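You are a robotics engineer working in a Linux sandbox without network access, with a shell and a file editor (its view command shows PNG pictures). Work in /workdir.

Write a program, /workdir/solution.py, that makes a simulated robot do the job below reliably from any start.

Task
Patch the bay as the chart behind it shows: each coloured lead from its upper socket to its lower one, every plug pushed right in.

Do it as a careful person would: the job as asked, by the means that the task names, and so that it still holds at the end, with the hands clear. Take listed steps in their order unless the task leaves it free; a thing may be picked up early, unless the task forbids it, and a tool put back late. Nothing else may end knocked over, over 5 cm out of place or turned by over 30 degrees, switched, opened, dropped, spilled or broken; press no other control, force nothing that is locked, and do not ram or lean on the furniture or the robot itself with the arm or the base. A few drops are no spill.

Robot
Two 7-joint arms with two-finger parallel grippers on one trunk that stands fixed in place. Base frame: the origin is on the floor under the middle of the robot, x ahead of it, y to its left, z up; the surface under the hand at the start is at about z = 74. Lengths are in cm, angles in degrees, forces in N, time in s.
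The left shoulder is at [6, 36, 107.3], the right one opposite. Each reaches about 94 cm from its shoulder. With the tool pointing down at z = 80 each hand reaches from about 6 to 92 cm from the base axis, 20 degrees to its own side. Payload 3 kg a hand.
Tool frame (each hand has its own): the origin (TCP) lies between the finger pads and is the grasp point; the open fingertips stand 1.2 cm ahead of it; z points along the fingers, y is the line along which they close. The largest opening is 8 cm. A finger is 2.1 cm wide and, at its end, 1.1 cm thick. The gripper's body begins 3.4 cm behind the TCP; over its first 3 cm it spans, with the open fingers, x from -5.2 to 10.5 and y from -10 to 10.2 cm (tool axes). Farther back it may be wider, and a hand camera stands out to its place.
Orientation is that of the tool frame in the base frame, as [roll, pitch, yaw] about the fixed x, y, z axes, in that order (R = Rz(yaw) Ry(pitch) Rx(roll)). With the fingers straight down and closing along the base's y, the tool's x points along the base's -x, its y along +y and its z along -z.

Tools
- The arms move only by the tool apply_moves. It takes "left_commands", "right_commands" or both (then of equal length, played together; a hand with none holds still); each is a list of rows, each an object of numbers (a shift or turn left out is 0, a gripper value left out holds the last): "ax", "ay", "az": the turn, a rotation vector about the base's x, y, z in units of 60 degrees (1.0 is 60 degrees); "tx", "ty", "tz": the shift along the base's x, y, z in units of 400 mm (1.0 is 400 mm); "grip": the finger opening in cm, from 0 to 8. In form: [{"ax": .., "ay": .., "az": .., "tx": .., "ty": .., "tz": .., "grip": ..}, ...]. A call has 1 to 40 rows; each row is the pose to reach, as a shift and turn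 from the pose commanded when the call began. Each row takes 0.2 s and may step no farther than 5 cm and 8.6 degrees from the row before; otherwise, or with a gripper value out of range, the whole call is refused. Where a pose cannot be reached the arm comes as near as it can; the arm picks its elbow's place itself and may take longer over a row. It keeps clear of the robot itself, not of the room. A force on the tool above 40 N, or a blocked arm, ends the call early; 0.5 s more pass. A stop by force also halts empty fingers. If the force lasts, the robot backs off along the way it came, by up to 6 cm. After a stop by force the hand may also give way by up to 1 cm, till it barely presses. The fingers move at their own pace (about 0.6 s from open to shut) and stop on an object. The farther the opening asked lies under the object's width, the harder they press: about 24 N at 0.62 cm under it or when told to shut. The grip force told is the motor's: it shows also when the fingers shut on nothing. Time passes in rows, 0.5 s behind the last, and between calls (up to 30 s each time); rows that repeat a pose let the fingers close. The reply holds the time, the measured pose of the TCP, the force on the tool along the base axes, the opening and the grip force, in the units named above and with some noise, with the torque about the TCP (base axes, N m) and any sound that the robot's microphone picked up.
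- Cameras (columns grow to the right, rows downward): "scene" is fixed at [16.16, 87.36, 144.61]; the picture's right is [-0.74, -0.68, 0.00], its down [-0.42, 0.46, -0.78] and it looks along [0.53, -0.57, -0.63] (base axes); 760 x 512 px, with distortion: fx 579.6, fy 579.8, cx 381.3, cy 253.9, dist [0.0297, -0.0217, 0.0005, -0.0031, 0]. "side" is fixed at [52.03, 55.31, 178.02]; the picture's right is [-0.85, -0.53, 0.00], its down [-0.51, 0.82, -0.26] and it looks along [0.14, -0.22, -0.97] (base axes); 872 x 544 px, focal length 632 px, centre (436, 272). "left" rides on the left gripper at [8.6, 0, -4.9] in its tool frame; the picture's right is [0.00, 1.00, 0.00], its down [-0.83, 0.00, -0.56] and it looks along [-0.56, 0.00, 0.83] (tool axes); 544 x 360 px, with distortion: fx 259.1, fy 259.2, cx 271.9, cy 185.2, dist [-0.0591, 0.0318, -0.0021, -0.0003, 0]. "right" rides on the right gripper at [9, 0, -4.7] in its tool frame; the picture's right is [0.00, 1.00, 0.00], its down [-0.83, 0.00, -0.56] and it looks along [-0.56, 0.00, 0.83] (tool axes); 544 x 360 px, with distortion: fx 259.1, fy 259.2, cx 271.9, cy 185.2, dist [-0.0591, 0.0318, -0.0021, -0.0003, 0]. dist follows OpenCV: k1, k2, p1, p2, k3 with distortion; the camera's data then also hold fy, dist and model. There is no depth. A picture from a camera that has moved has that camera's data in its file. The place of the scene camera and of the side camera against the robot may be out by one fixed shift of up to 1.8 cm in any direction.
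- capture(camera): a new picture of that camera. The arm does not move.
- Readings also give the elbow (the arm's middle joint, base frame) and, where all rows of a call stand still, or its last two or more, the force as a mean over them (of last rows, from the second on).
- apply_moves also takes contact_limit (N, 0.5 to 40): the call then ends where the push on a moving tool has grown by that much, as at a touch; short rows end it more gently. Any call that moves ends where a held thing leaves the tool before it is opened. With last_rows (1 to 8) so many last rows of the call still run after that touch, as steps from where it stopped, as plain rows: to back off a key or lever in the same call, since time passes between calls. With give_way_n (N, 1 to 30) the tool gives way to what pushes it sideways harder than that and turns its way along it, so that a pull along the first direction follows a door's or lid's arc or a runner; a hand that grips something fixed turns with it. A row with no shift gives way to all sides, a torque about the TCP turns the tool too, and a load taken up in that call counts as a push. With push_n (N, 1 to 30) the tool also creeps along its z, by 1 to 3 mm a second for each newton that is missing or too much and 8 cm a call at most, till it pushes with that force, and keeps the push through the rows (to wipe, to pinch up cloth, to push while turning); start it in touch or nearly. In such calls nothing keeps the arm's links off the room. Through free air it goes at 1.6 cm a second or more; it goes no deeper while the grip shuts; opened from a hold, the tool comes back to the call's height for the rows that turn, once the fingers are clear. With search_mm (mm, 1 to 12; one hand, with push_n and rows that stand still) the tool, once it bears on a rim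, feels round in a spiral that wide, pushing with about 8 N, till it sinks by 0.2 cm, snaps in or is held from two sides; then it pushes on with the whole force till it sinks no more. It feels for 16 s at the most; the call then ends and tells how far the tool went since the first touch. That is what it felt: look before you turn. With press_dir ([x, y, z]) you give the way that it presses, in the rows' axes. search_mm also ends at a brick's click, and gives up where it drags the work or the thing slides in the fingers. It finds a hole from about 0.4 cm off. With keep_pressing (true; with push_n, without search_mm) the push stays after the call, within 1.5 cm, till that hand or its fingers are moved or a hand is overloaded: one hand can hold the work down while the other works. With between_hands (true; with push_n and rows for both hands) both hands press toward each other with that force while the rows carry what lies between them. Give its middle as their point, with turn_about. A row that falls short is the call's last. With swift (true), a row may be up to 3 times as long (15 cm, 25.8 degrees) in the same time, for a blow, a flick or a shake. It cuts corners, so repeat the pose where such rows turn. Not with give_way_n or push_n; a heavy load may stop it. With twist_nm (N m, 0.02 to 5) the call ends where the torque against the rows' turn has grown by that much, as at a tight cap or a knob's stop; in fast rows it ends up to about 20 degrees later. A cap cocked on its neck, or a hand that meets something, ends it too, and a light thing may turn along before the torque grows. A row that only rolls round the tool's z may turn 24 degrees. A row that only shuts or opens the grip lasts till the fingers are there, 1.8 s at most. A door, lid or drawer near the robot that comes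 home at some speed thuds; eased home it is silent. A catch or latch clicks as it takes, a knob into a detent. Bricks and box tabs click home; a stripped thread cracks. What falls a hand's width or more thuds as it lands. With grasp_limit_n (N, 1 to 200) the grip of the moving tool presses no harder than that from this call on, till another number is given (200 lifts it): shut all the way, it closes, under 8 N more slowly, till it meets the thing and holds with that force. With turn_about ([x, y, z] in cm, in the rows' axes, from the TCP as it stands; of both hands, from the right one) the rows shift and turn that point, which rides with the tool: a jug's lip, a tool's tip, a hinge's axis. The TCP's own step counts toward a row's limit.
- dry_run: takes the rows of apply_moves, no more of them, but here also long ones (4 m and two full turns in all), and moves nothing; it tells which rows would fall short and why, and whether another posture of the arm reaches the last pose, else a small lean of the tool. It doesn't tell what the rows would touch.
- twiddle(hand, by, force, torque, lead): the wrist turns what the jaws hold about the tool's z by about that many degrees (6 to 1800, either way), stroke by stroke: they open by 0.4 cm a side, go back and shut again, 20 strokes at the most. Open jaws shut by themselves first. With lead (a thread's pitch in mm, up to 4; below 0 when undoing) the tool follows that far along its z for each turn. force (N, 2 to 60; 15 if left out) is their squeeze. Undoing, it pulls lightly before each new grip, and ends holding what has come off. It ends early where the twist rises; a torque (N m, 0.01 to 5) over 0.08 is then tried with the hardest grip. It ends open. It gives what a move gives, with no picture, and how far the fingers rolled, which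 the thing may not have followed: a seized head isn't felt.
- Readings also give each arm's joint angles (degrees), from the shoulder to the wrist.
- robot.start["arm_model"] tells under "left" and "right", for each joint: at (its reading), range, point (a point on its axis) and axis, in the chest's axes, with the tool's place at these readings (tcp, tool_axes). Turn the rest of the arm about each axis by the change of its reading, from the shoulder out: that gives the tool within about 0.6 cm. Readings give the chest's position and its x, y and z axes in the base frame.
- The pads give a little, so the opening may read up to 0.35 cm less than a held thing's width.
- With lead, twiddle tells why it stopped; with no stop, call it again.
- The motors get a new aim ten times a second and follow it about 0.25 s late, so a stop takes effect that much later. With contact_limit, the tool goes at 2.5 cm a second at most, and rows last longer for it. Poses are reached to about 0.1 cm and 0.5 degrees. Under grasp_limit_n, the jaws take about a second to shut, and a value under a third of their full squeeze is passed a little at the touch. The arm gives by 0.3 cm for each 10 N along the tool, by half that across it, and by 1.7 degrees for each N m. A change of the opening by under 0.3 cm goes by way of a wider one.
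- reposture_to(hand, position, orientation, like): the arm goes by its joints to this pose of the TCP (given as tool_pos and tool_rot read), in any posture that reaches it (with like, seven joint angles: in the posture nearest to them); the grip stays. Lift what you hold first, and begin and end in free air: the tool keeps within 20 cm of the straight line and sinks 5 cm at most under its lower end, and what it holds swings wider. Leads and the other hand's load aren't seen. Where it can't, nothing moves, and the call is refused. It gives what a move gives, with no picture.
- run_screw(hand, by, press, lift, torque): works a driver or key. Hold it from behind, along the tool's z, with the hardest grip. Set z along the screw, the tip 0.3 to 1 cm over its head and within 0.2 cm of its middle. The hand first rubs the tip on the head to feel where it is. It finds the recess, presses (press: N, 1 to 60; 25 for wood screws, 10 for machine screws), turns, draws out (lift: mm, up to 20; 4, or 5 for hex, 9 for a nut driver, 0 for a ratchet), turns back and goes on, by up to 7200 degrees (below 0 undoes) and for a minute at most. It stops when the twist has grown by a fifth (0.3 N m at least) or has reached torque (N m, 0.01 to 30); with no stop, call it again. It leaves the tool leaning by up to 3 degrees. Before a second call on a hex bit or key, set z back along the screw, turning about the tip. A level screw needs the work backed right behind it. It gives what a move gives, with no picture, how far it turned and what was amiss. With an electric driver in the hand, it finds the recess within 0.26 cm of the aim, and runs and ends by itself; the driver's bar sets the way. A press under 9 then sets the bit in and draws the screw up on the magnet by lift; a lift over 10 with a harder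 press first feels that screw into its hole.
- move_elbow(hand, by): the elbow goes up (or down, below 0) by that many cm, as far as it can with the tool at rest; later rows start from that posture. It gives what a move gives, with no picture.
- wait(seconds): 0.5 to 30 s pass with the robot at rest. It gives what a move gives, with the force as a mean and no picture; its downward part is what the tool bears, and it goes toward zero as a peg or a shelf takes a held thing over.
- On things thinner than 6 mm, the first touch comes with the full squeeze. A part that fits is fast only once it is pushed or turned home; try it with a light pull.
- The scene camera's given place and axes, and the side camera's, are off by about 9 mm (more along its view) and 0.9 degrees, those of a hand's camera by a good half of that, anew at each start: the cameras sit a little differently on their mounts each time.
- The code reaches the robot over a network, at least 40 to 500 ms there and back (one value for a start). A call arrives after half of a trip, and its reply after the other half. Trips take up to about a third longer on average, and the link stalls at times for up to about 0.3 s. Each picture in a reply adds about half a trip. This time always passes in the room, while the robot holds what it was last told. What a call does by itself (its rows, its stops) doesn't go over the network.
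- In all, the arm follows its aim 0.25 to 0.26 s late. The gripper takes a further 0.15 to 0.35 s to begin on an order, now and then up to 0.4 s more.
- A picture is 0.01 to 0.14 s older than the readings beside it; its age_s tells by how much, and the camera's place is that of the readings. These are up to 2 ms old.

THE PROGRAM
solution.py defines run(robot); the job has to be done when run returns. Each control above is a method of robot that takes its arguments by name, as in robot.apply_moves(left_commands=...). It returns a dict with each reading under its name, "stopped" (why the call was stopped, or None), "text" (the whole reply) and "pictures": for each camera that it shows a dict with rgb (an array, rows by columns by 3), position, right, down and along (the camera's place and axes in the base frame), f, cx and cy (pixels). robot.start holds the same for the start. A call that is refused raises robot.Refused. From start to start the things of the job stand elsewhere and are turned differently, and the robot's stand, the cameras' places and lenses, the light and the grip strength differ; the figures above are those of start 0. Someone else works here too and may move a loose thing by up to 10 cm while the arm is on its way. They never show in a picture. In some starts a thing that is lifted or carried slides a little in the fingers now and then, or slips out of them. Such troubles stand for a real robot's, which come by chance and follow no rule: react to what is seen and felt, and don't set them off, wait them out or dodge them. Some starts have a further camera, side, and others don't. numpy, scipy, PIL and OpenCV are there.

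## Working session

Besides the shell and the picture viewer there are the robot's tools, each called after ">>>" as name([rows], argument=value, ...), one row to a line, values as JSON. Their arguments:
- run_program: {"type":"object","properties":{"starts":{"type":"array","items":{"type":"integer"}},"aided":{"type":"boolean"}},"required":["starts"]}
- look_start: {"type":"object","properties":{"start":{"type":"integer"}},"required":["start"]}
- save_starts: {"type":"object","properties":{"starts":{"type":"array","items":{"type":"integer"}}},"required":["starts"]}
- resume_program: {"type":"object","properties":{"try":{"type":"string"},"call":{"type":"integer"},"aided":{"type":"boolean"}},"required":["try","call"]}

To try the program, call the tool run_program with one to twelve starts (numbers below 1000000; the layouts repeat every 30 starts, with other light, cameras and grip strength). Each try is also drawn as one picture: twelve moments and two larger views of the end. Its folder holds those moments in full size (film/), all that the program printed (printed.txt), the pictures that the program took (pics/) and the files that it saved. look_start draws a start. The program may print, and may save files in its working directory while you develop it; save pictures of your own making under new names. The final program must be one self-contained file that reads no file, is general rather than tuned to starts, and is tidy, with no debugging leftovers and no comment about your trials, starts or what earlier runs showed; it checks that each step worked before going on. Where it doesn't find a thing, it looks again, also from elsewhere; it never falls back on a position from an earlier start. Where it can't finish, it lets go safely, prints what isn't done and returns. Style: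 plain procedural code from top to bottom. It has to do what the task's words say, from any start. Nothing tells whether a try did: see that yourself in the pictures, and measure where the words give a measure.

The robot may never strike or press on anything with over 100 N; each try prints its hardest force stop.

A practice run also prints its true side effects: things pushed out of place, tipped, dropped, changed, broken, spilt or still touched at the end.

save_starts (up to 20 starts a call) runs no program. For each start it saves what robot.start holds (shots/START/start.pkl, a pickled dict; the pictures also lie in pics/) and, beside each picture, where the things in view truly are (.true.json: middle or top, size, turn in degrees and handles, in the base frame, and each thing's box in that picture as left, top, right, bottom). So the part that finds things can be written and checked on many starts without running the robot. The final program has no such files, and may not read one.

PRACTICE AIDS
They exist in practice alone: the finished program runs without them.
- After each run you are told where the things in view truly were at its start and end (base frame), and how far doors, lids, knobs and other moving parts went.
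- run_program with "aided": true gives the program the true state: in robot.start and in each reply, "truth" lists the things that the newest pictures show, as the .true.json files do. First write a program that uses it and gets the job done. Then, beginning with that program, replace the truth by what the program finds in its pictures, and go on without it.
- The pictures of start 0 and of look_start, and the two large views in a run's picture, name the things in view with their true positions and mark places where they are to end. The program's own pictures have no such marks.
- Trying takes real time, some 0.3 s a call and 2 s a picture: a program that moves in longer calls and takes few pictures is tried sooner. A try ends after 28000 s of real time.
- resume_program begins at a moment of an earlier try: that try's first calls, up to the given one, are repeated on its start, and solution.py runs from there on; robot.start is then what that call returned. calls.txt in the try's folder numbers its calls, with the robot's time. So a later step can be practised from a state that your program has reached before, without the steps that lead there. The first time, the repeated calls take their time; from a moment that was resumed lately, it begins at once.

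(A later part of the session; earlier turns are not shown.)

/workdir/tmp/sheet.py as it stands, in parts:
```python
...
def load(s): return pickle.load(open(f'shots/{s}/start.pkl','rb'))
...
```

```bash
cd /workdir; sed -n 800,1260p solution.py
```

```text
def curling_side(job, lead, plug):
    """To which side of a plug (1 left, -1 right) its lead bends; the cable keeps that bend."""
    partners = [other for other in job.plugs[lead] if np.linalg.norm(other[:3] - plug[:3]) > 1]
    rest = np.array(partners) if len(partners) == 1 else job.traces[lead]
    return 1 if (rest[:, :3] - plug[:3]).sum(0) @ direction(plug[3] + 90) > 0 else -1


def length_behind(grasp):
    """How much of the lead lies between the fingers and the far plug's barrel."""
    return LEAD - (grasp.plug[:3] - grasp.pose[:3]) @ direction(grasp.plug[3])


def trailing_cost(job, leads, y, side):
    """The cost of laying a far end to one side of y: it should cross none of these leads, nor adjoin their plugs."""
    landing = np.array([-19, y + SWEEP * side, 0])
    gaps = [np.linalg.norm((plug[:3] - landing) * (1.3, 1, 0)) for lead in leads for plug in job.plugs[lead]]
    crossed = crowding(job, leads, landing - (0, 2.5 * side, 0), 90 * side, 8, 8, 4)
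    return min(0.3 * crossed, 1) + sum(np.clip(0.7 * (7.5 - gap), 0, 2.5) for gap in gaps)


def between(y, ends, margin=0):
    return min(ends) - margin < y < max(ends) + margin


def ways_to_hold(job, lead):
    """(place, curling side, effort) for each plug of a free lead; if none shows, for its point nearest the bay."""
    holds = []
    for plug in job.plugs[lead]:
        grasp = plug_grasp(job, lead, plug, job.lower[lead])
        holds.append((plug, curling_side(job, lead, plug), grasp.cost) if grasp and grasp.cost < 3 else (plug, 0, 5))
    return holds or [(point, 0, 5) for point in sorted(job.traces[lead], key=beside_bay)[:1]]


def finish_leads(job, plan):
    """Add to a plan each upper socket whose turn has come.

    The hand cannot work under a plug or just left of one, so an upper socket waits for the lower
    ones there. It also waits while the far end of another lead lies across that of its own.
    """
    unfilled, staying, loops = {job.lower[lead] for lead in plan.rest}, [], []
    for lead, leg, tip in reversed(plan.ends):
        covered = any(min(leg, tip) < max(end[1:]) and max(leg, tip) > min(end[1:]) for end in staying)
        if covered or unfilled & {lead - 1, lead}:
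            staying.insert(0, (lead, leg, tip))
        else:
            plan.steps = plan.steps + [(COLUMNS + lead, 0)]
            loops.append((leg, SOCKETS[lead, 1]))
    for _, leg, _ in staying:
        plan.cost += 0.3 + sum(0.5 * between(leg, loop) + 0.3 * between(leg, loop, 1) for loop in loops)
    plan.ends, plan.loops = staying, plan.loops + loops
    return plan


def start_lead(job, plan, lead, side, holds, crossings):
    """The plan with a lead put into its lower socket next, and its far end laid to this side."""
    socket, rest = job.lower[lead], plan.rest - {lead}
    leg = SOCKETS[socket, 1]
    tip = leg + (SWEEP + TIP) * side
    cost = plan.cost + 0.3 * (side * (socket - lead) < 0) + sum(crossings[lead, side, other] for other in rest)
    ways, spans = [7], plan.loops + [end[1:2] for end in plan.ends]
    for plug, curl, effort in holds[lead]:
        buried = plug[0] > -16 and any(between(plug[1], span, 2.5) for span in spans)
        ways.append(effort * (0.3 + 0.05 * len(rest)) + 4 * buried + (1.5 + job.failures[socket]) * (curl == -side))
        cost += buried
    for _, other_leg, other_tip in plan.ends:
        other_plug = other_tip - np.copysign(TIP, other_tip - other_leg)
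        cost += np.clip(0.7 * (7.5 - abs(leg + SWEEP * side - other_plug)), 0, 3)
        cost += 1.5 * between(leg + SWEEP * side, (other_leg, other_tip)) + 0.5 * between(other_plug, (leg, tip))
    cost += sum(between(leg, loop) + 0.5 * between(leg, loop, 5) for loop in plan.loops)
    cost += min(ways) + 0.1 * job.failures[socket] * len(rest)
    return finish_leads(job, SimpleNamespace(cost=cost, steps=plan.steps + [(socket, side)], rest=rest,
                                             ends=plan.ends + [(lead, leg, tip)], loops=plan.loops))


def next_step(job, wanted, retry):
    """The socket to fill next and, for a new lead, the side (1 left, -1 right) on which its far end is to lie.

    Orders and sides are searched for those that keep the far ends apart and bury few of the plugs
    still to come. A plan lists the y of each far end's socket and pin, and of each finished loop's ends.
    """
    waiting = frozenset(lead_of(job, socket) for socket in wanted if socket < COLUMNS)
    ends, loops = [], []
    for socket in filter(lambda socket: socket < COLUMNS, job.plugged):
        lead, leg = lead_of(job, socket), SOCKETS[socket, 1]
        if COLUMNS + lead in wanted:
            pins = [plug[1] + np.copysign(TIP, plug[1] - leg) for plug in job.plugs[lead]]
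            ends.append((lead, leg, max(pins or [leg, *job.traces[lead][:, 1]], key=lambda y: abs(y - leg))))
        else:
            loops.append((leg, SOCKETS[lead, 1]))
    plans = [finish_leads(job, SimpleNamespace(cost=0, steps=[], rest=waiting, ends=ends, loops=loops))]
    if plans[0].steps or not waiting:
        return min(plans[0].steps or [(wanted[0], 0)], key=lambda step: job.failures[step[0]] // 3)
    holds = {lead: ways_to_hold(job, lead) for lead in waiting}
    crossings = {(lead, side, other): trailing_cost(job, [other], SOCKETS[job.lower[lead], 1], side)
                 for lead, side, other in itertools.product(waiting, (1, -1), waiting)}
    openers = [lead for lead in waiting if job.lower[lead] == retry] or waiting
    for _ in waiting:
        options = [start_lead(job, plan, lead, side, holds, crossings) for plan in plans
                   for lead in (plan.rest if plan.steps else openers) for side in (1, -1)]
        kept = {}
        for plan in sorted(options, key=lambda plan: plan.cost):
            kept.setdefault(plan.rest, {}).setdefault(tuple(plan.ends), plan)
        plans = [plan for alike in kept.values() for plan in list(alike.values())[:6]]
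    return plans[0].steps[0]


def astray(job, lead):
    """Whether a half plugged lead's far plug has come to lie where the loops of the other leads will cover it."""
    if anchor_of(job, lead) is None:
        return False
    if not job.plugs[lead]:
        return not (job.traces[lead][:, 0] < -15.5).any()
    x, y, z = job.plugs[lead][0][:3]
    return (x > -13 and abs(y) < BAY_HALF_WIDTH + 4) or z > 2.5


# ---------------------------------------------------------------- handling

def hover(job, pose, opening):
    """Bring the open fingers to 4 cm over a pose, slowly where the walls may be near."""
    inner = np.r_[min(pose[0], -7), np.clip(pose[1], -26, 26), 22, pose[3:]]
    over = np.r_[pose[:2], 16, pose[3:]]
    turned = np.r_[-18, np.clip(pose[1], -20, 20), 24, pose[3:]]
    if not move(job, turned if abs(pose[3]) > 40 else job.pose, inner, grip=opening):
        return False
    if np.linalg.norm(over[:2] - inner[:2]) > 0 and not feel(job, over, step=0.5):
        return False
    return move(job, over, shifted(pose, 4 * UP), step=2)


def shut_on(job, least, most):
    """Shut the fingers; true if what they hold has a width between these, or else they open again."""
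    job.width = set_grip(job, 0)
    if not least < job.width < most:
        set_grip(job, job.width + 1.2)
    return least < job.width < most


def holding(job):
    return abs(job.reply['left_opening'] - job.width) < 0.2 * job.width + 0.06


def take_plug(job, lead, grasp):
    """Look again from close by, and shut the fingers on the plug; true if it is held."""
    maps = nearest_maps(job, lead, grasp.plug[:3])[:2]
    across = (grasp.plug[3] + 180) % 180 - 90
    eye = grasp.plug[:3] - 19 * direction(across, -56)
    if abs(across) < 50 and fits(job, camera_at(eye, across, 0)):
        view = placed(look(job, eye, across, 0), job.bay, job.mount)
        maps.append((view, lead_masks(view, job.palette, 19)[lead]))
    if not hover(job, grasp.pose, grasp.opening):
        return False
    view = placed(capture(job), job.bay, job.mount)
    close = view, lead_masks(view, job.palette, 12)[lead]
    plug, _ = fit_plug([close] + maps, grasp.plug, (0.15, 0.15, 0.15, 3, 4))
    score = plug_score(*close, plug[None], 0.2)[0]
    if score < 0.3:
        return False
    if abs(plug[2] - RADIUS) < 0.15 and abs(plug[4]) < 3:
        plug[2], plug[4] = RADIUS, 0
    pose = pose_on(plug, *grasp.style)
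    if feel(job, shifted(pose, 1.5 * UP), shifted(pose, 0.5 * UP), step=0.3, limit=5):
        feel(job, pose, step=0.15, limit=5)
    by_pin = grasp.style[2] < -BARREL
    if job.pose[2] > pose[2] + 0.2:
        set_grip(job, 0.9 if by_pin else 1.8)
        feel(job, pose, step=0.2, limit=7)
    least, most = (0.1, 0.8) if by_pin else (1.05, 1.5)
    if job.pose[2] > pose[2] + grasp.style[3] - 0.1 or not shut_on(job, least, most):
        return False
    job.hold = job.turn.inv().apply(plug[:3] - job.pose[:3]) * (1, 0, 1)
    job.lean = job.pose[4] - plug[4]
    return True


def take_cable(job, lead, grasp):
    """Look again from close by, and shut the fingers on the cable, lower down if need be; true if it is held."""
    if not hover(job, grasp.pose, grasp.opening):
        return False
    view = placed(capture(job), job.bay, job.mount)
    shifts = np.linspace(-0.8, 0.8, 17)[:, None] * direction(grasp.plug[3] + 90)
    line = grasp.middle + np.linspace(-0.8, 0.8, 9)[:, None] * direction(grasp.plug[3])
    mask = cv2.GaussianBlur(lead_masks(view, job.palette, 12)[lead], (0, 0), 2)
    seen = sample(mask, project(view, shifts[:, None] + line)).mean(1)
    if seen.max() < 0.5:
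        return False
    pose = shifted(grasp.pose, shifts[seen.argmax()])
    lowest = tip_depth(pose[4]) + 0.06
    for z in np.arange(pose[2], lowest - 1.4, -1.5)[:3]:
        pose[2] = max(z, lowest)
        if feel(job, shifted(pose, 0.5 * UP), step=0.25, limit=3):
            feel(job, pose, step=0.1, limit=2)
        if job.pose[2] > pose[2] + 0.5:
            return False
        if shut_on(job, 0.12, 0.9):
            return True
    return False


def with_plug_at(job, middle):
    """The hand pose that has the held plug level and square to the bay, with its barrel at this place."""
    pose = hand_pose(middle, 0, job.lean)
    return shifted(pose, -turn_of(pose).apply(job.hold))


def carry_lead(job, lead, grasp, goal):
    """Lift a whole lead, and bring the hand to the goal.

    The far plug is set down first, well back from the bay and to the side that the cable curls to.
    The hand then sinks along a curve that keeps the cable slack.
    """
    start, y = job.pose, goal[1] + 17 * curling_side(job, lead, grasp.plug)
    hanging = length_behind(grasp) + 1.5
    top = np.r_[front_edge(job, y) + 9.4, y, hanging, goal[3:]]
    over = np.clip(job.traces[lead][:, 1].mean(), -30, 30)
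    risen = np.r_[np.clip(start[0], top[0], top[0] + 4), over, hanging + 4, start[3:]]
    curve = [np.r_[top[:2] + (goal[:2] - top[:2]) * np.sin(a),
                   goal[2] + (top[2] - goal[2]) * np.cos(a) * (1 - 0.5 * np.sin(2 * a)), goal[3:]]
             for a in np.radians([0, 11, 22, 34, 45, 56])]
    if not (carry(job, shifted(start, 8 * UP), risen) and move(job, shifted(top, 4 * UP), step=1.2)):
        return False
    take_reading(job, job.robot.wait(seconds=3))
    return holding(job) and move(job, *curve, shifted(goal, 7 * UP), step=1.2) and feel(job, goal, step=0.5)


def carry_plug(job, goal):
    """Bring the second plug of a lead over the other leads, and the hand to the goal."""
    over = shifted(goal, (-2.5, 0, 3.5))
    for lift in (4, 7, 10):
        risen = shifted(job.pose, lift * UP)
        if all(fits(job, pose) for pose in np.linspace(risen, over, 8)):
            break
    return carry(job, risen, over) and feel(job, shifted(goal, 2 * UP), goal, step=0.5)


def start_pin(job, socket):
    """Put the pin into the socket as far as its spring; true if it is in.

    A pin that misses the hole feels for it, and one that jams askew is rocked while it is pushed.
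    """
    at_face = with_plug_at(job, SOCKETS[socket] - (TIP, 0, 0))
    push = dict(push_n=8, press_dir=about_z(job.bay[3]).apply([1.0, 0, 0]).tolist())
    feel(job, shifted(at_face, (-0.4, 0, 0)), step=0.2, limit=5)
    feel(job, shifted(at_face, (-0.2, 0, 0)), shifted(at_face, (1.7, 0, 0)), step=0.2, limit=5)
    if holding(job) and job.pose[0] - at_face[0] < 1.55:
        play(job, [row(job)] * 5, **push)
    if holding(job) and job.pose[0] - at_face[0] < 0.7:
        play(job, [row(job)] * 3, search_mm=8, **push)
    way = 1 if job.pose[2] > at_face[2] else -1
    for tilt in (3, 3, 3, -9, -3, -3):
        if holding(job) and 0.35 < job.pose[0] - at_face[0] < 1.45:
            mouth = about_z(job.bay[3]).apply(SOCKETS[socket] + (0.4, 0, 0) - job.pose[:3])
            play(job, [row(job, turn=(0, -way * tilt * min(part, 1), 0)) for part in (0.5, 1, 1, 1)],
                 turn_about=mouth.tolist(), **push)
    return holding(job) and job.pose[0] - at_face[0] > 1.25 and np.linalg.norm(job.pose[1:3] - at_face[1:3]) < 1.6


def push_home(job, socket):
    """With the fingers astride the relief, push on the barrel's shoulder; true if the plug is home."""
    behind = np.r_[SOCKETS[socket] + (HOME - 2, 0, 0.58), 0, PUSH_TILT]
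    feel(job, shifted(behind, (0.2, 0, 0)))
    for _ in range(3):
        feel(job, behind)
        if set_grip(job, 0.85) < 1.05:
            break
        set_grip(job, 2.2)
        behind[0] -= 0.8
    snapped = False
    for force in (17, 24):
        feel(job, np.r_[HOME + 0.5, behind[1:]], step=0.2, limit=force)
        short, snapped = HOME - job.pose[0], snapped or 'snap' in job.reply['text']
        astride = job.reply['left_opening'] < 1.1 and job.pose[2] < behind[2] + 0.25
        home = short < 0.2 if snapped else astride and -0.3 < short < 0.12
        if home or not astride:
            break
        move(job, shifted(job.pose, (-0.5, 0, 0)))
    if job.reply['left_opening'] > 1.1:
        set_grip(job, 2.2)
    move(job, np.r_[HOME - 1.5, job.pose[1:]], step=0.4, grip=2.2)
    return home


def let_go(job):
    """Lower whatever the fingers are shut on to the table, clear of the bay, and open them."""
    if job.reply['left_grip_force'] > 8:
        if job.reply['left_opening'] > 0.1 and job.pose[2] > tip_depth(job.pose[4]) + 0.5:
            move(job, np.r_[min(job.pose[0], -7.5), job.pose[1:]], step=0.7)
            feel(job, np.r_[job.pose[:2], tip_depth(job.pose[4]) + 0.3, job.pose[3:]], limit=4)
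        set_grip(job, job.reply['left_opening'] + 1.4)


def draw_out(job, lead, grasp):
    """Pull a held cable away from its plug as far as its plugged end and the room allow; true if it came."""
    start, behind = shifted(job.pose, 3 * UP), length_behind(grasp)
    pulls = [(length, turn) for length in np.arange(1, LEAD - behind + 5 if astray(job, lead) else 4)
             for turn in (0, -30, 30, -60, 60)]
    for length, turn in sorted(pulls, key=lambda pull: -pull[0] * np.cos(np.radians(pull[1]))):
        goal = shifted(start, -length * direction(grasp.plug[3] + turn))
        if (front_edge(job, goal[1]) + 3 < goal[0] < -8 and fits(job, goal)
                and np.linalg.norm(goal[:3] - SOCKETS[anchor_of(job, lead)]) < 0.85 * behind):
            return carry(job, shifted(start, -2 * UP), goal)
    return True


def park(job, lead, grasp):
    """Lay the held lead down with its plug in the open: a free lead as a whole, or else just this end."""
    plug, anchor = grasp.plug, anchor_of(job, lead)
    whole = anchor is None and abs(wrap(grasp.pose[3] - plug[3])) < 90
    if anchor is not None:
        job.plugged[anchor] = job.plugged.pop(anchor)  # the last in this list lies uppermost
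        if grasp.style is None and not (draw_out(job, lead, grasp) and length_behind(grasp) > LEAD - 9):
            return
    if whole:
        side, others = curling_side(job, lead, plug), [other for other in range(COLUMNS) if other != lead]
        spots = [(0.02 * abs(y - plug[1]) + 0.5 * trailing_cost(job, others, y, side), x, y, 0)
                 for x in (-7, -9) for y in range(-36, 37, 2) if abs(y + 17 * side) < 40]
    else:
        spots = []
        for back, aside, yaw, side in itertools.product((4, 6, 8, 10), range(6, 21, 2), (80, 100, 120), (-1, 1)):
            y = side * aside + (plug[1] - 13 * side if anchor is None else SOCKETS[anchor, 1])
            x = front_edge(job, y) + back
            cost = 0.06 * abs(aside - SWEEP) + 0.1 * abs(back - 6) + 0.01 * abs(yaw - 100)
            if abs(wrap(side * yaw - plug[3])) < 125:
                spots.append((cost, x, y, side * yaw))
    goal = parking(job, lead, grasp, spots)
    if goal is not None:
        start, ahead = job.pose, shifted(goal, 3 * UP + 1.5 * direction(goal[3] + plug[3] - grasp.pose[3]))
        if whole:
            arrived = carry_lead(job, lead, grasp, ahead)
        else:
            height = max(start[2] + 1, 7)
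            arrived = carry(job, np.r_[start[:2], height, start[3:]], np.r_[ahead[:2], height, goal[3:]], ahead)
        if arrived:
            feel(job, goal, limit=4)


def plug_up(job, lead, grasp, socket):
    """Put the held plug into the socket before it and push it home, or else lay it down; true if it is home."""
    if holding(job) and start_pin(job, socket):
        set_grip(job, 2.2)
        job.plugged[socket] = push_home(job, socket)
        return job.plugged[socket]
    if holding(job):
        move(job, np.r_[min(job.pose[0], -7.5), job.pose[1:]], step=0.7)
        park(job, lead, grasp)
    return False


def push_again(job, socket):
    """Push a plug that stands out; one that only hangs in the socket's mouth is taken and set in anew."""
    lead, plug = lead_of(job, socket), plug_in(job, socket)
    if plug[0] < -BARREL / 2 - 1.45:
        style = 26, 0, 1.1, 0.55
        grasp = SimpleNamespace(pose=pose_on(plug, *style), opening=2.6, style=style, plug=plug)
        if not take_plug(job, lead, grasp):
            return False
        del job.plugged[socket]
        return plug_up(job, lead, grasp, socket)
    pose = np.r_[SOCKETS[socket] + (HOME - 2.5, 0, 0.58), 0, PUSH_TILT]
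    if hover(job, shifted(pose, (0, 0, 10 - pose[2])), 2.2):
        feel(job, pose)
        job.plugged[socket] = job.pose[2] < pose[2] + 1 and push_home(job, socket)
    return job.plugged[socket]


def shift_lead(job, lead, limit):
    """Move a lead's loose plug into the open, if there is a way to take it that costs under the limit."""
    grasp = cheapest([shifting_grasp(job, lead, plug) for plug in job.plugs[lead]] + [cable_grasp(job, lead)])
    if grasp is None or grasp.cost > limit:
        return False
    job.tried.append(grasp.pose)
    if (take_plug if grasp.style else take_cable)(job, lead, grasp):
        park(job, lead, grasp)
    return True


def fill(job, socket, side):
    """Make one attempt at putting the right plug into a socket; true if it is home.

    A plug that cannot be taken well where it lies is only moved into the open.
    """
    lead = lead_of(job, socket)
    first, limit = anchor_of(job, lead) is None, 12 + 4 * job.failures[socket]
    grasp = cheapest(plug_grasp(job, lead, plug, socket) for plug in job.plugs[lead]
                     if not first or curling_side(job, lead, plug) != -side)
    cost = min(grasp.cost, limit) if grasp else limit
    if (cost > 3 and shift_lead(job, lead, cost)) or cost == limit:
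        return False
    if not take_plug(job, lead, grasp):
        job.tried.append(grasp.pose)
        return False
    ready = with_plug_at(job, SOCKETS[socket] - (TIP + 1.3, 0, 0))
    if carry_lead(job, lead, grasp, ready) if first else carry_plug(job, ready):
        return plug_up(job, lead, grasp, socket)
    if holding(job):
        job.tried.append(grasp.pose)
        park(job, lead, grasp)
    return False


def clear_right_arm(job):
    """Take the idle arm back to its own side, out of the left one's way."""
    way = job.shoulder * (1, -1, 1) + (29, -4, 110) - job.reply['right_tool_pos']
    count = int(np.linalg.norm(way) / 4) + 1
    rows = [row(job, way * (n + 1) / count) for n in range(count)]
    take_reading(job, job.robot.apply_moves(right_commands=rows))


def patch(job):
    """Fill socket after socket, looking the table over before each; returns what is not done."""
    retry = None
    while True:
        survey(job)
        undone = [socket for socket in range(2 * COLUMNS) if not job.plugged.get(socket)]
        wanted = [socket for socket in undone if job.failures[socket] < 12]
        if not wanted or job.failures.sum() > 45:
            return undone
        half_in = [socket for socket in wanted if socket in job.plugged]
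        socket, side = (half_in[0], 0) if half_in else next_step(job, wanted, retry)
        strays = [other for other in wanted
                  if other != socket and job.failures[other] < 4 and astray(job, lead_of(job, other))]
        if half_in:
            done = push_again(job, socket)
        elif strays:
            socket, done = strays[0], False
            shift_lead(job, lead_of(job, socket), 12 + 4 * job.failures[socket])
        else:
            done = fill(job, socket, side)
        let_go(job)
        job.misses = 0 if done else job.misses + 1
        job.failures[socket] += bool(half_in) or not done
        retry = socket if job.failures[socket] % 3 and not done else None


def run(robot):
    shoulder = np.add(robot.start['arm_model']['left']['point'][1], robot.start['chest position']) * (1, 1, 0)
    job = SimpleNamespace(robot=robot, shoulder=shoulder, bay=np.zeros(4), mount=np.zeros(6), pose=np.zeros(5),
                          first_view=None, table=None, plugged={}, tried=[], misses=0, width=2 * RADIUS,
                          failures=np.zeros(2 * COLUMNS, int))
    take_reading(job, robot.start)
    clear_right_arm(job)
    if not find_bay(job):
        print('Not done: the bay was not found, so nothing is patched.')
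        return
    if not read_chart(job):
        print('Not done: the chart could not be read, so nothing is patched.')
        return
    undone = patch(job)
    for socket in undone:
        print(f'Not done: the {"lower" if socket < COLUMNS else "upper"} socket {socket % COLUMNS + 1} '
              'from the left has no plug pushed right in.')
    if not undone:
        print('The bay is patched as the chart shows.')
```

```bash
cd /workdir; ls runs | tail -30; cat tmp/build.py; cat tmp/pc.py; cat tmp/sm.sh tmp/lg.sh
```

```text
024_start115
024_start116
024_start91
024_start93
024_start94
024_start97
025_start103
025_start104
025_start105
025_start109
025_start110
025_start111
025_start116
025_start117
025_start118
025_start119
025_start96
025_start99
026_start300
026_start307
026_start314
026_start321
026_start328
026_start335
026_start342
026_start349
026_start356
026_start363
026_start370
026_start377
import sys,pickle,zlib,base64
s=open('/workdir/tmp/src.py').read()
if sys.argv[1:]==['final']:
    s=''.join(l for l in s.splitlines(True) if '#DBG' not in l)
elif sys.argv[1:]:
    s+='import zlib,base64\nSTATE=zlib.decompress(base64.b64decode(%r))\n'%base64.b64encode(zlib.compress(open('/workdir/'+sys.argv[1],'rb').read()))
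open('/workdir/solution.py','w').write(s)
# pc.py run t0 t1 [cols] [width] [crop]: the non-survey left pictures taken between two times
import sys,re,glob,cv2,numpy as np,json,os
run=sys.argv[1];t0,t1=float(sys.argv[2]),float(sys.argv[3])
cols=int(sys.argv[4]) if len(sys.argv)>4 else 3;W=int(sys.argv[5]) if len(sys.argv)>5 else 544
d=f'/workdir/runs/{run}'
calls={int(l.split()[0]):(float(l.split()[1]),l.split()[3]) for l in open(d+'/calls.txt')}
pics=sorted(glob.glob(d+'/pics/*_left.png'),key=lambda f:int(os.path.basename(f).split('_')[0]))[1:]
caps=[t for n,(t,k) in sorted(calls.items()) if k=='capture'][-len(pics):]
ims=[]
for t,f in zip(caps,pics):
    if t0<=t<=t1 and json.load(open(f[:-3]+'json'))['position'][2]<100:
        im=cv2.imread(f)
        if len(sys.argv)>6: x0,y0,x1,y1=map(int,sys.argv[6].split(','));im=im[y0:y1,x0:x1]
        im=cv2.resize(im,(W,W*im.shape[0]//im.shape[1]),interpolation=cv2.INTER_AREA if W<im.shape[1] else cv2.INTER_CUBIC)
        cv2.putText(im,f'{t} {os.path.basename(f)[:-9]}',(3,14),0,0.5,(0,255,255),1);ims.append(im)
while len(ims)%cols: ims.append(ims[0]*0)
cv2.imwrite('/workdir/tmp/v.png',np.vstack([np.hstack(ims[i:i+cols]) for i in range(0,len(ims),cols)]))
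#!/bin/bash
# one line per step
python3 - "$@" <<'P'
import sys,re
for run in sys.argv[1:]:
    print('==',run);cur=''
    for l in open(f'/workdir/runs/{run}/log.txt'):
        l=re.sub(r' +',' ',l.strip()).replace('[ ','[').replace(' ]',']')
        if l.startswith('STEP'): p=l.split();cur=f'{p[1]} s{p[3]} '+'ROYGBVWP'[int(p[5])]+({'1':'l','-1':'r'}.get(p[7],'') if p[6]=='side' else '')+(' STRAY'+p[9] if p[6]=='side' and p[9]!='[]' else '')+(' half' if p[-1]!='[]' else '')
        elif l.startswith('close cable'): cur+=' CC'+l.split()[2]
        elif l.startswith('close'): p=re.findall(r'-?\d+\.?\d*',l);cur+=f' at({float(p[0]):.0f},{float(p[1]):.0f},{float(p[2]):.1f},{float(p[3]):.0f},{float(p[4]):.0f}) {p[-1]}'
        elif l.startswith('shift'): cur+=' shift'+(' None' if l.endswith('None') else re.search(r'cost=(?:np.float64\()?(\d+\.?\d?)',l).group(1))
        elif l.startswith('direct'): cur+=' d'+re.findall(r'-?\d+\.?\d*',l)[0]
        elif l.startswith('pushed'): cur+=' p'+re.findall(r'-?\d+\.?\d*',l)[0]
        elif l.startswith("plan"): cur+=""
        elif l.startswith("REFUSED"): cur+=' REFUSED'
        elif l.startswith('park'): cur+=' park'
        elif l.startswith('pin'): p=re.findall(r'-?\d+\.?\d*',l);cur+=f' pin({p[0]},{p[1]},{p[2]})'
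        elif l.startswith('rock'): p=re.findall(r'-?\d+\.?\d*',l);cur+=f' rock({p[0]},{p[4]})'
        elif l.startswith('home'): p=l.split();cur+=f' home {p[2]}'+('s' if p[3]=='True' else '')
        elif 'search_mm' in l: cur+=' SEARCH'
        elif l.startswith('short of'): cur+=' SHORT'
        elif 'stopped' in l and not ('cl17' in l or "limit': 17" in l or "limit': 24" in l): cur+=' STOP@'+l.split()[0]
        elif l.startswith('RESULT'): print(cur,'' if 'True' in l else '  <<<<<')
        if re.match(r'\d',l) and 'pop' in l: cur+=' POP'
P
#!/bin/bash
# lg.sh run t0 t1 : compact log between clock times
python3 - "$@" <<'P'
import sys,re
run,t0,t1=sys.argv[1],float(sys.argv[2]),float(sys.argv[3]);t=0
for l in open(f'/workdir/runs/{run}/log.txt'):
    m=re.match(r'(?:  |survey |STEP )(\d+\.\d)',l)
    if m:t=float(m.group(1))
    if t0<=t<=t1 and ' look ' not in l:
        l=re.sub(r"'press_dir': \[[^]]*\],?",'',l);l=re.sub(r'np.float64\(([-\d.]{1,5})\d*\)',r'\1',l)
        l=re.sub(r'(\.\d\d)\d+',r'\1',l).replace("'contact_limit': ",'cl').replace('array','').replace("'",'')
        l=re.sub(r'stopped in row \d+ \(left hand\): the force on the tool changed.*','TOUCH',l)
        l=re.sub(r' +',' ',l)
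        print(l.rstrip()[:200])
P
```

```bash
cd /workdir; ls runs/026_start377; ls runs/026_start377/pics | wc -l; head -30 runs/026_start377/calls.txt; cat runs/026_start377/printed.txt; ls runs/026_start377/film; ls runs/026_start377/pics | head -20
```

```text
calls.txt
film
film.png
pics
printed.txt
solution.py
302
1 4.0 s apply_moves
2 6.8 s apply_moves
3 7.2 s capture
4 9.9 s apply_moves
5 10.2 s capture
6 12.9 s apply_moves
7 13.2 s capture
8 16.8 s apply_moves
9 17.1 s capture
10 19.8 s apply_moves
11 20.1 s capture
12 27.5 s apply_moves
13 27.9 s capture
14 31.1 s apply_moves
15 31.5 s capture
16 33.9 s apply_moves
17 34.2 s capture
18 36.5 s apply_moves
19 36.9 s capture
20 39.1 s apply_moves
21 39.4 s capture
22 41.7 s apply_moves
23 42.0 s capture
24 58.2 s apply_moves
25 60.9 s apply_moves
26 61.2 s capture
27 65.8 s apply_moves
28 67.2 s apply_moves
29 68.7 s apply_moves
30 83.2 s apply_moves
The bay is patched as the chart shows.
00_0s.png
01_39s.png
02_114s.png
03_180s.png
04_261s.png
05_424s.png
06_591s.png
07_909s.png
08_1073s.png
09_1256s.png
10_1552s.png
11_1778s.png
000_left.json
000_left.png
000_right.json
000_right.png
000_scene.json
000_scene.png
000_side.json
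000_side.png
004_left.json
004_left.png
006_left.json
006_left.png
009_left.json
009_left.png
011_left.json
011_left.png
014_left.json
014_left.png
017_left.json
017_left.png
```

```bash
cd /workdir; cat > tmp/cs.py <<'E'
# cs.py run [cols] [W] [i0 i1]: central survey pictures
import sys,glob,cv2,numpy as np,json,os
run=sys.argv[1];cols=int(sys.argv[2]);W=int(sys.argv[3])
d=f'/workdir/runs/{run}'
calls={int(l.split()[0]):(float(l.split()[1]),l.split()[3]) for l in open(d+'/calls.txt')}
pics=sorted(glob.glob(d+'/pics/*_left.png'),key=lambda f:int(os.path.basename(f).split('_')[0]))[1:]
caps=[t for n,(t,k) in sorted(calls.items()) if k=='capture'][-len(pics):]
pos=np.array([json.load(open(f[:-3]+'json'))['position'] for f in pics])
ref=pos[8]
sel=[(t,f,p) for t,f,p in zip(caps,pics,pos) if np.linalg.norm(p-ref)<3]
for t,f,p in sel: print(t,os.path.basename(f),np.round(p,2))
if len(sys.argv)>4: sel=sel[int(sys.argv[4]):int(sys.argv[5])]
ims=[]
for t,f,p in sel:
    im=cv2.imread(f);im=cv2.resize(im,(W,W*im.shape[0]//im.shape[1]),interpolation=cv2.INTER_AREA)
    cv2.putText(im,f'{t}',(3,14),0,0.5,(0,255,255),1);ims.append(im)
while len(ims)%cols: ims.append(ims[0]*0)
cv2.imwrite('/workdir/tmp/v.png',np.vstack([np.hstack(ims[i:i+cols]) for i in range(0,len(ims),cols)]))
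E
python3 tmp/cs.py 026_start377 4 440
```

```text
36.9 024_left.png [ 58.02  35.27 106.03]
137.0 070_left.png [ 58.13  35.47 105.99]
214.7 101_left.png [ 58.08  35.55 106.  ]
312.1 143_left.png [ 58.08  35.45 106.06]
407.0 185_left.png [ 58.06  35.34 105.93]
501.3 222_left.png [ 58.32  35.59 105.79]
602.7 261_left.png [ 58.09  35.47 105.81]
690.8 300_left.png [ 57.97  35.5  105.88]
735.7 323_left.png [ 58.05  35.22 105.98]
784.2 345_left.png [ 57.97  35.26 106.1 ]
861.5 377_left.png [ 56.82  37.6  105.99]
943.6 405_left.png [ 57.11  37.78 106.2 ]
1056.4 446_left.png [ 57.03  37.2  105.9 ]
1143.5 484_left.png [ 57.    37.61 105.91]
1234.4 518_left.png [ 56.84  37.34 105.96]
1313.5 551_left.png [ 57.01  37.38 106.16]
1382.9 577_left.png [ 57.07  37.45 106.31]
1476.6 614_left.png [ 57.16  37.58 105.9 ]
1554.8 647_left.png [ 56.88  37.6  106.05]
1627.4 678_left.png [ 57.05  37.34 106.05]
1698.8 711_left.png [ 57.06  37.63 106.1 ]
1772.2 744_left.png [ 56.93  37.62 106.03]
```

```bash
cd /workdir; sed -i 's/ref=pos\[8\]/ref=pos[8]/' tmp/cs.py; python3 tmp/cs.py 026_start377 3 544 5 11 >/dev/null; awk '$2>690 && $2<865' runs/026_start377/calls.txt | tr '\n' ';'
```

```text
257 690.5 s apply_moves;258 690.8 s capture;259 693.2 s apply_moves;260 693.5 s capture;261 695.8 s apply_moves;262 696.1 s capture;263 707.0 s apply_moves;264 709.6 s apply_moves;265 709.9 s capture;266 714.4 s apply_moves;267 716.3 s apply_moves;268 717.7 s apply_moves;269 719.8 s apply_moves;270 720.8 s apply_moves;271 722.5 s apply_moves;272 724.8 s apply_moves;273 727.7 s apply_moves;274 730.3 s apply_moves;275 730.6 s capture;276 732.8 s apply_moves;277 733.2 s capture;278 735.4 s apply_moves;279 735.7 s capture;280 738.0 s apply_moves;281 738.3 s capture;282 740.7 s apply_moves;283 741.1 s capture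;284 752.6 s apply_moves;285 755.3 s apply_moves;286 755.7 s capture;287 759.9 s apply_moves;288 761.8 s apply_moves;289 763.2 s apply_moves;290 768.3 s apply_moves;291 769.4 s apply_moves;292 771.8 s apply_moves;293 773.3 s apply_moves;294 776.1 s apply_moves;295 778.5 s apply_moves;296 778.9 s capture;297 781.2 s apply_moves;298 781.6 s capture;299 783.8 s apply_moves;300 784.2 s capture;301 786.5 s apply_moves;302 786.9 s capture;303 789.1 s apply_moves;304 789.5 s capture;305 801.4 s apply_moves;306 801.7 s capture;307 806.0 s apply_moves;308 808.8 s apply_moves;309 809.2 s capture;310 813.4 s apply_moves;311 815.1 s apply_moves;312 816.5 s apply_moves;313 828.6 s apply_moves;314 831.6 s apply_moves;315 833.5 s apply_moves;316 836.7 s apply_moves;317 838.5 s apply_moves;318 840.7 s apply_moves;319 843.1 s apply_moves;320 844.2 s apply_moves;321 845.4 s apply_moves;322 849.1 s apply_moves;323 850.8 s apply_moves;324 853.2 s apply_moves;325 856.0 s apply_moves;326 856.3 s capture;327 858.5 s apply_moves;328 858.9 s capture;329 861.2 s apply_moves;330 861.5 s capture;331 863.9 s apply_moves;332 864.3 s capture;
```

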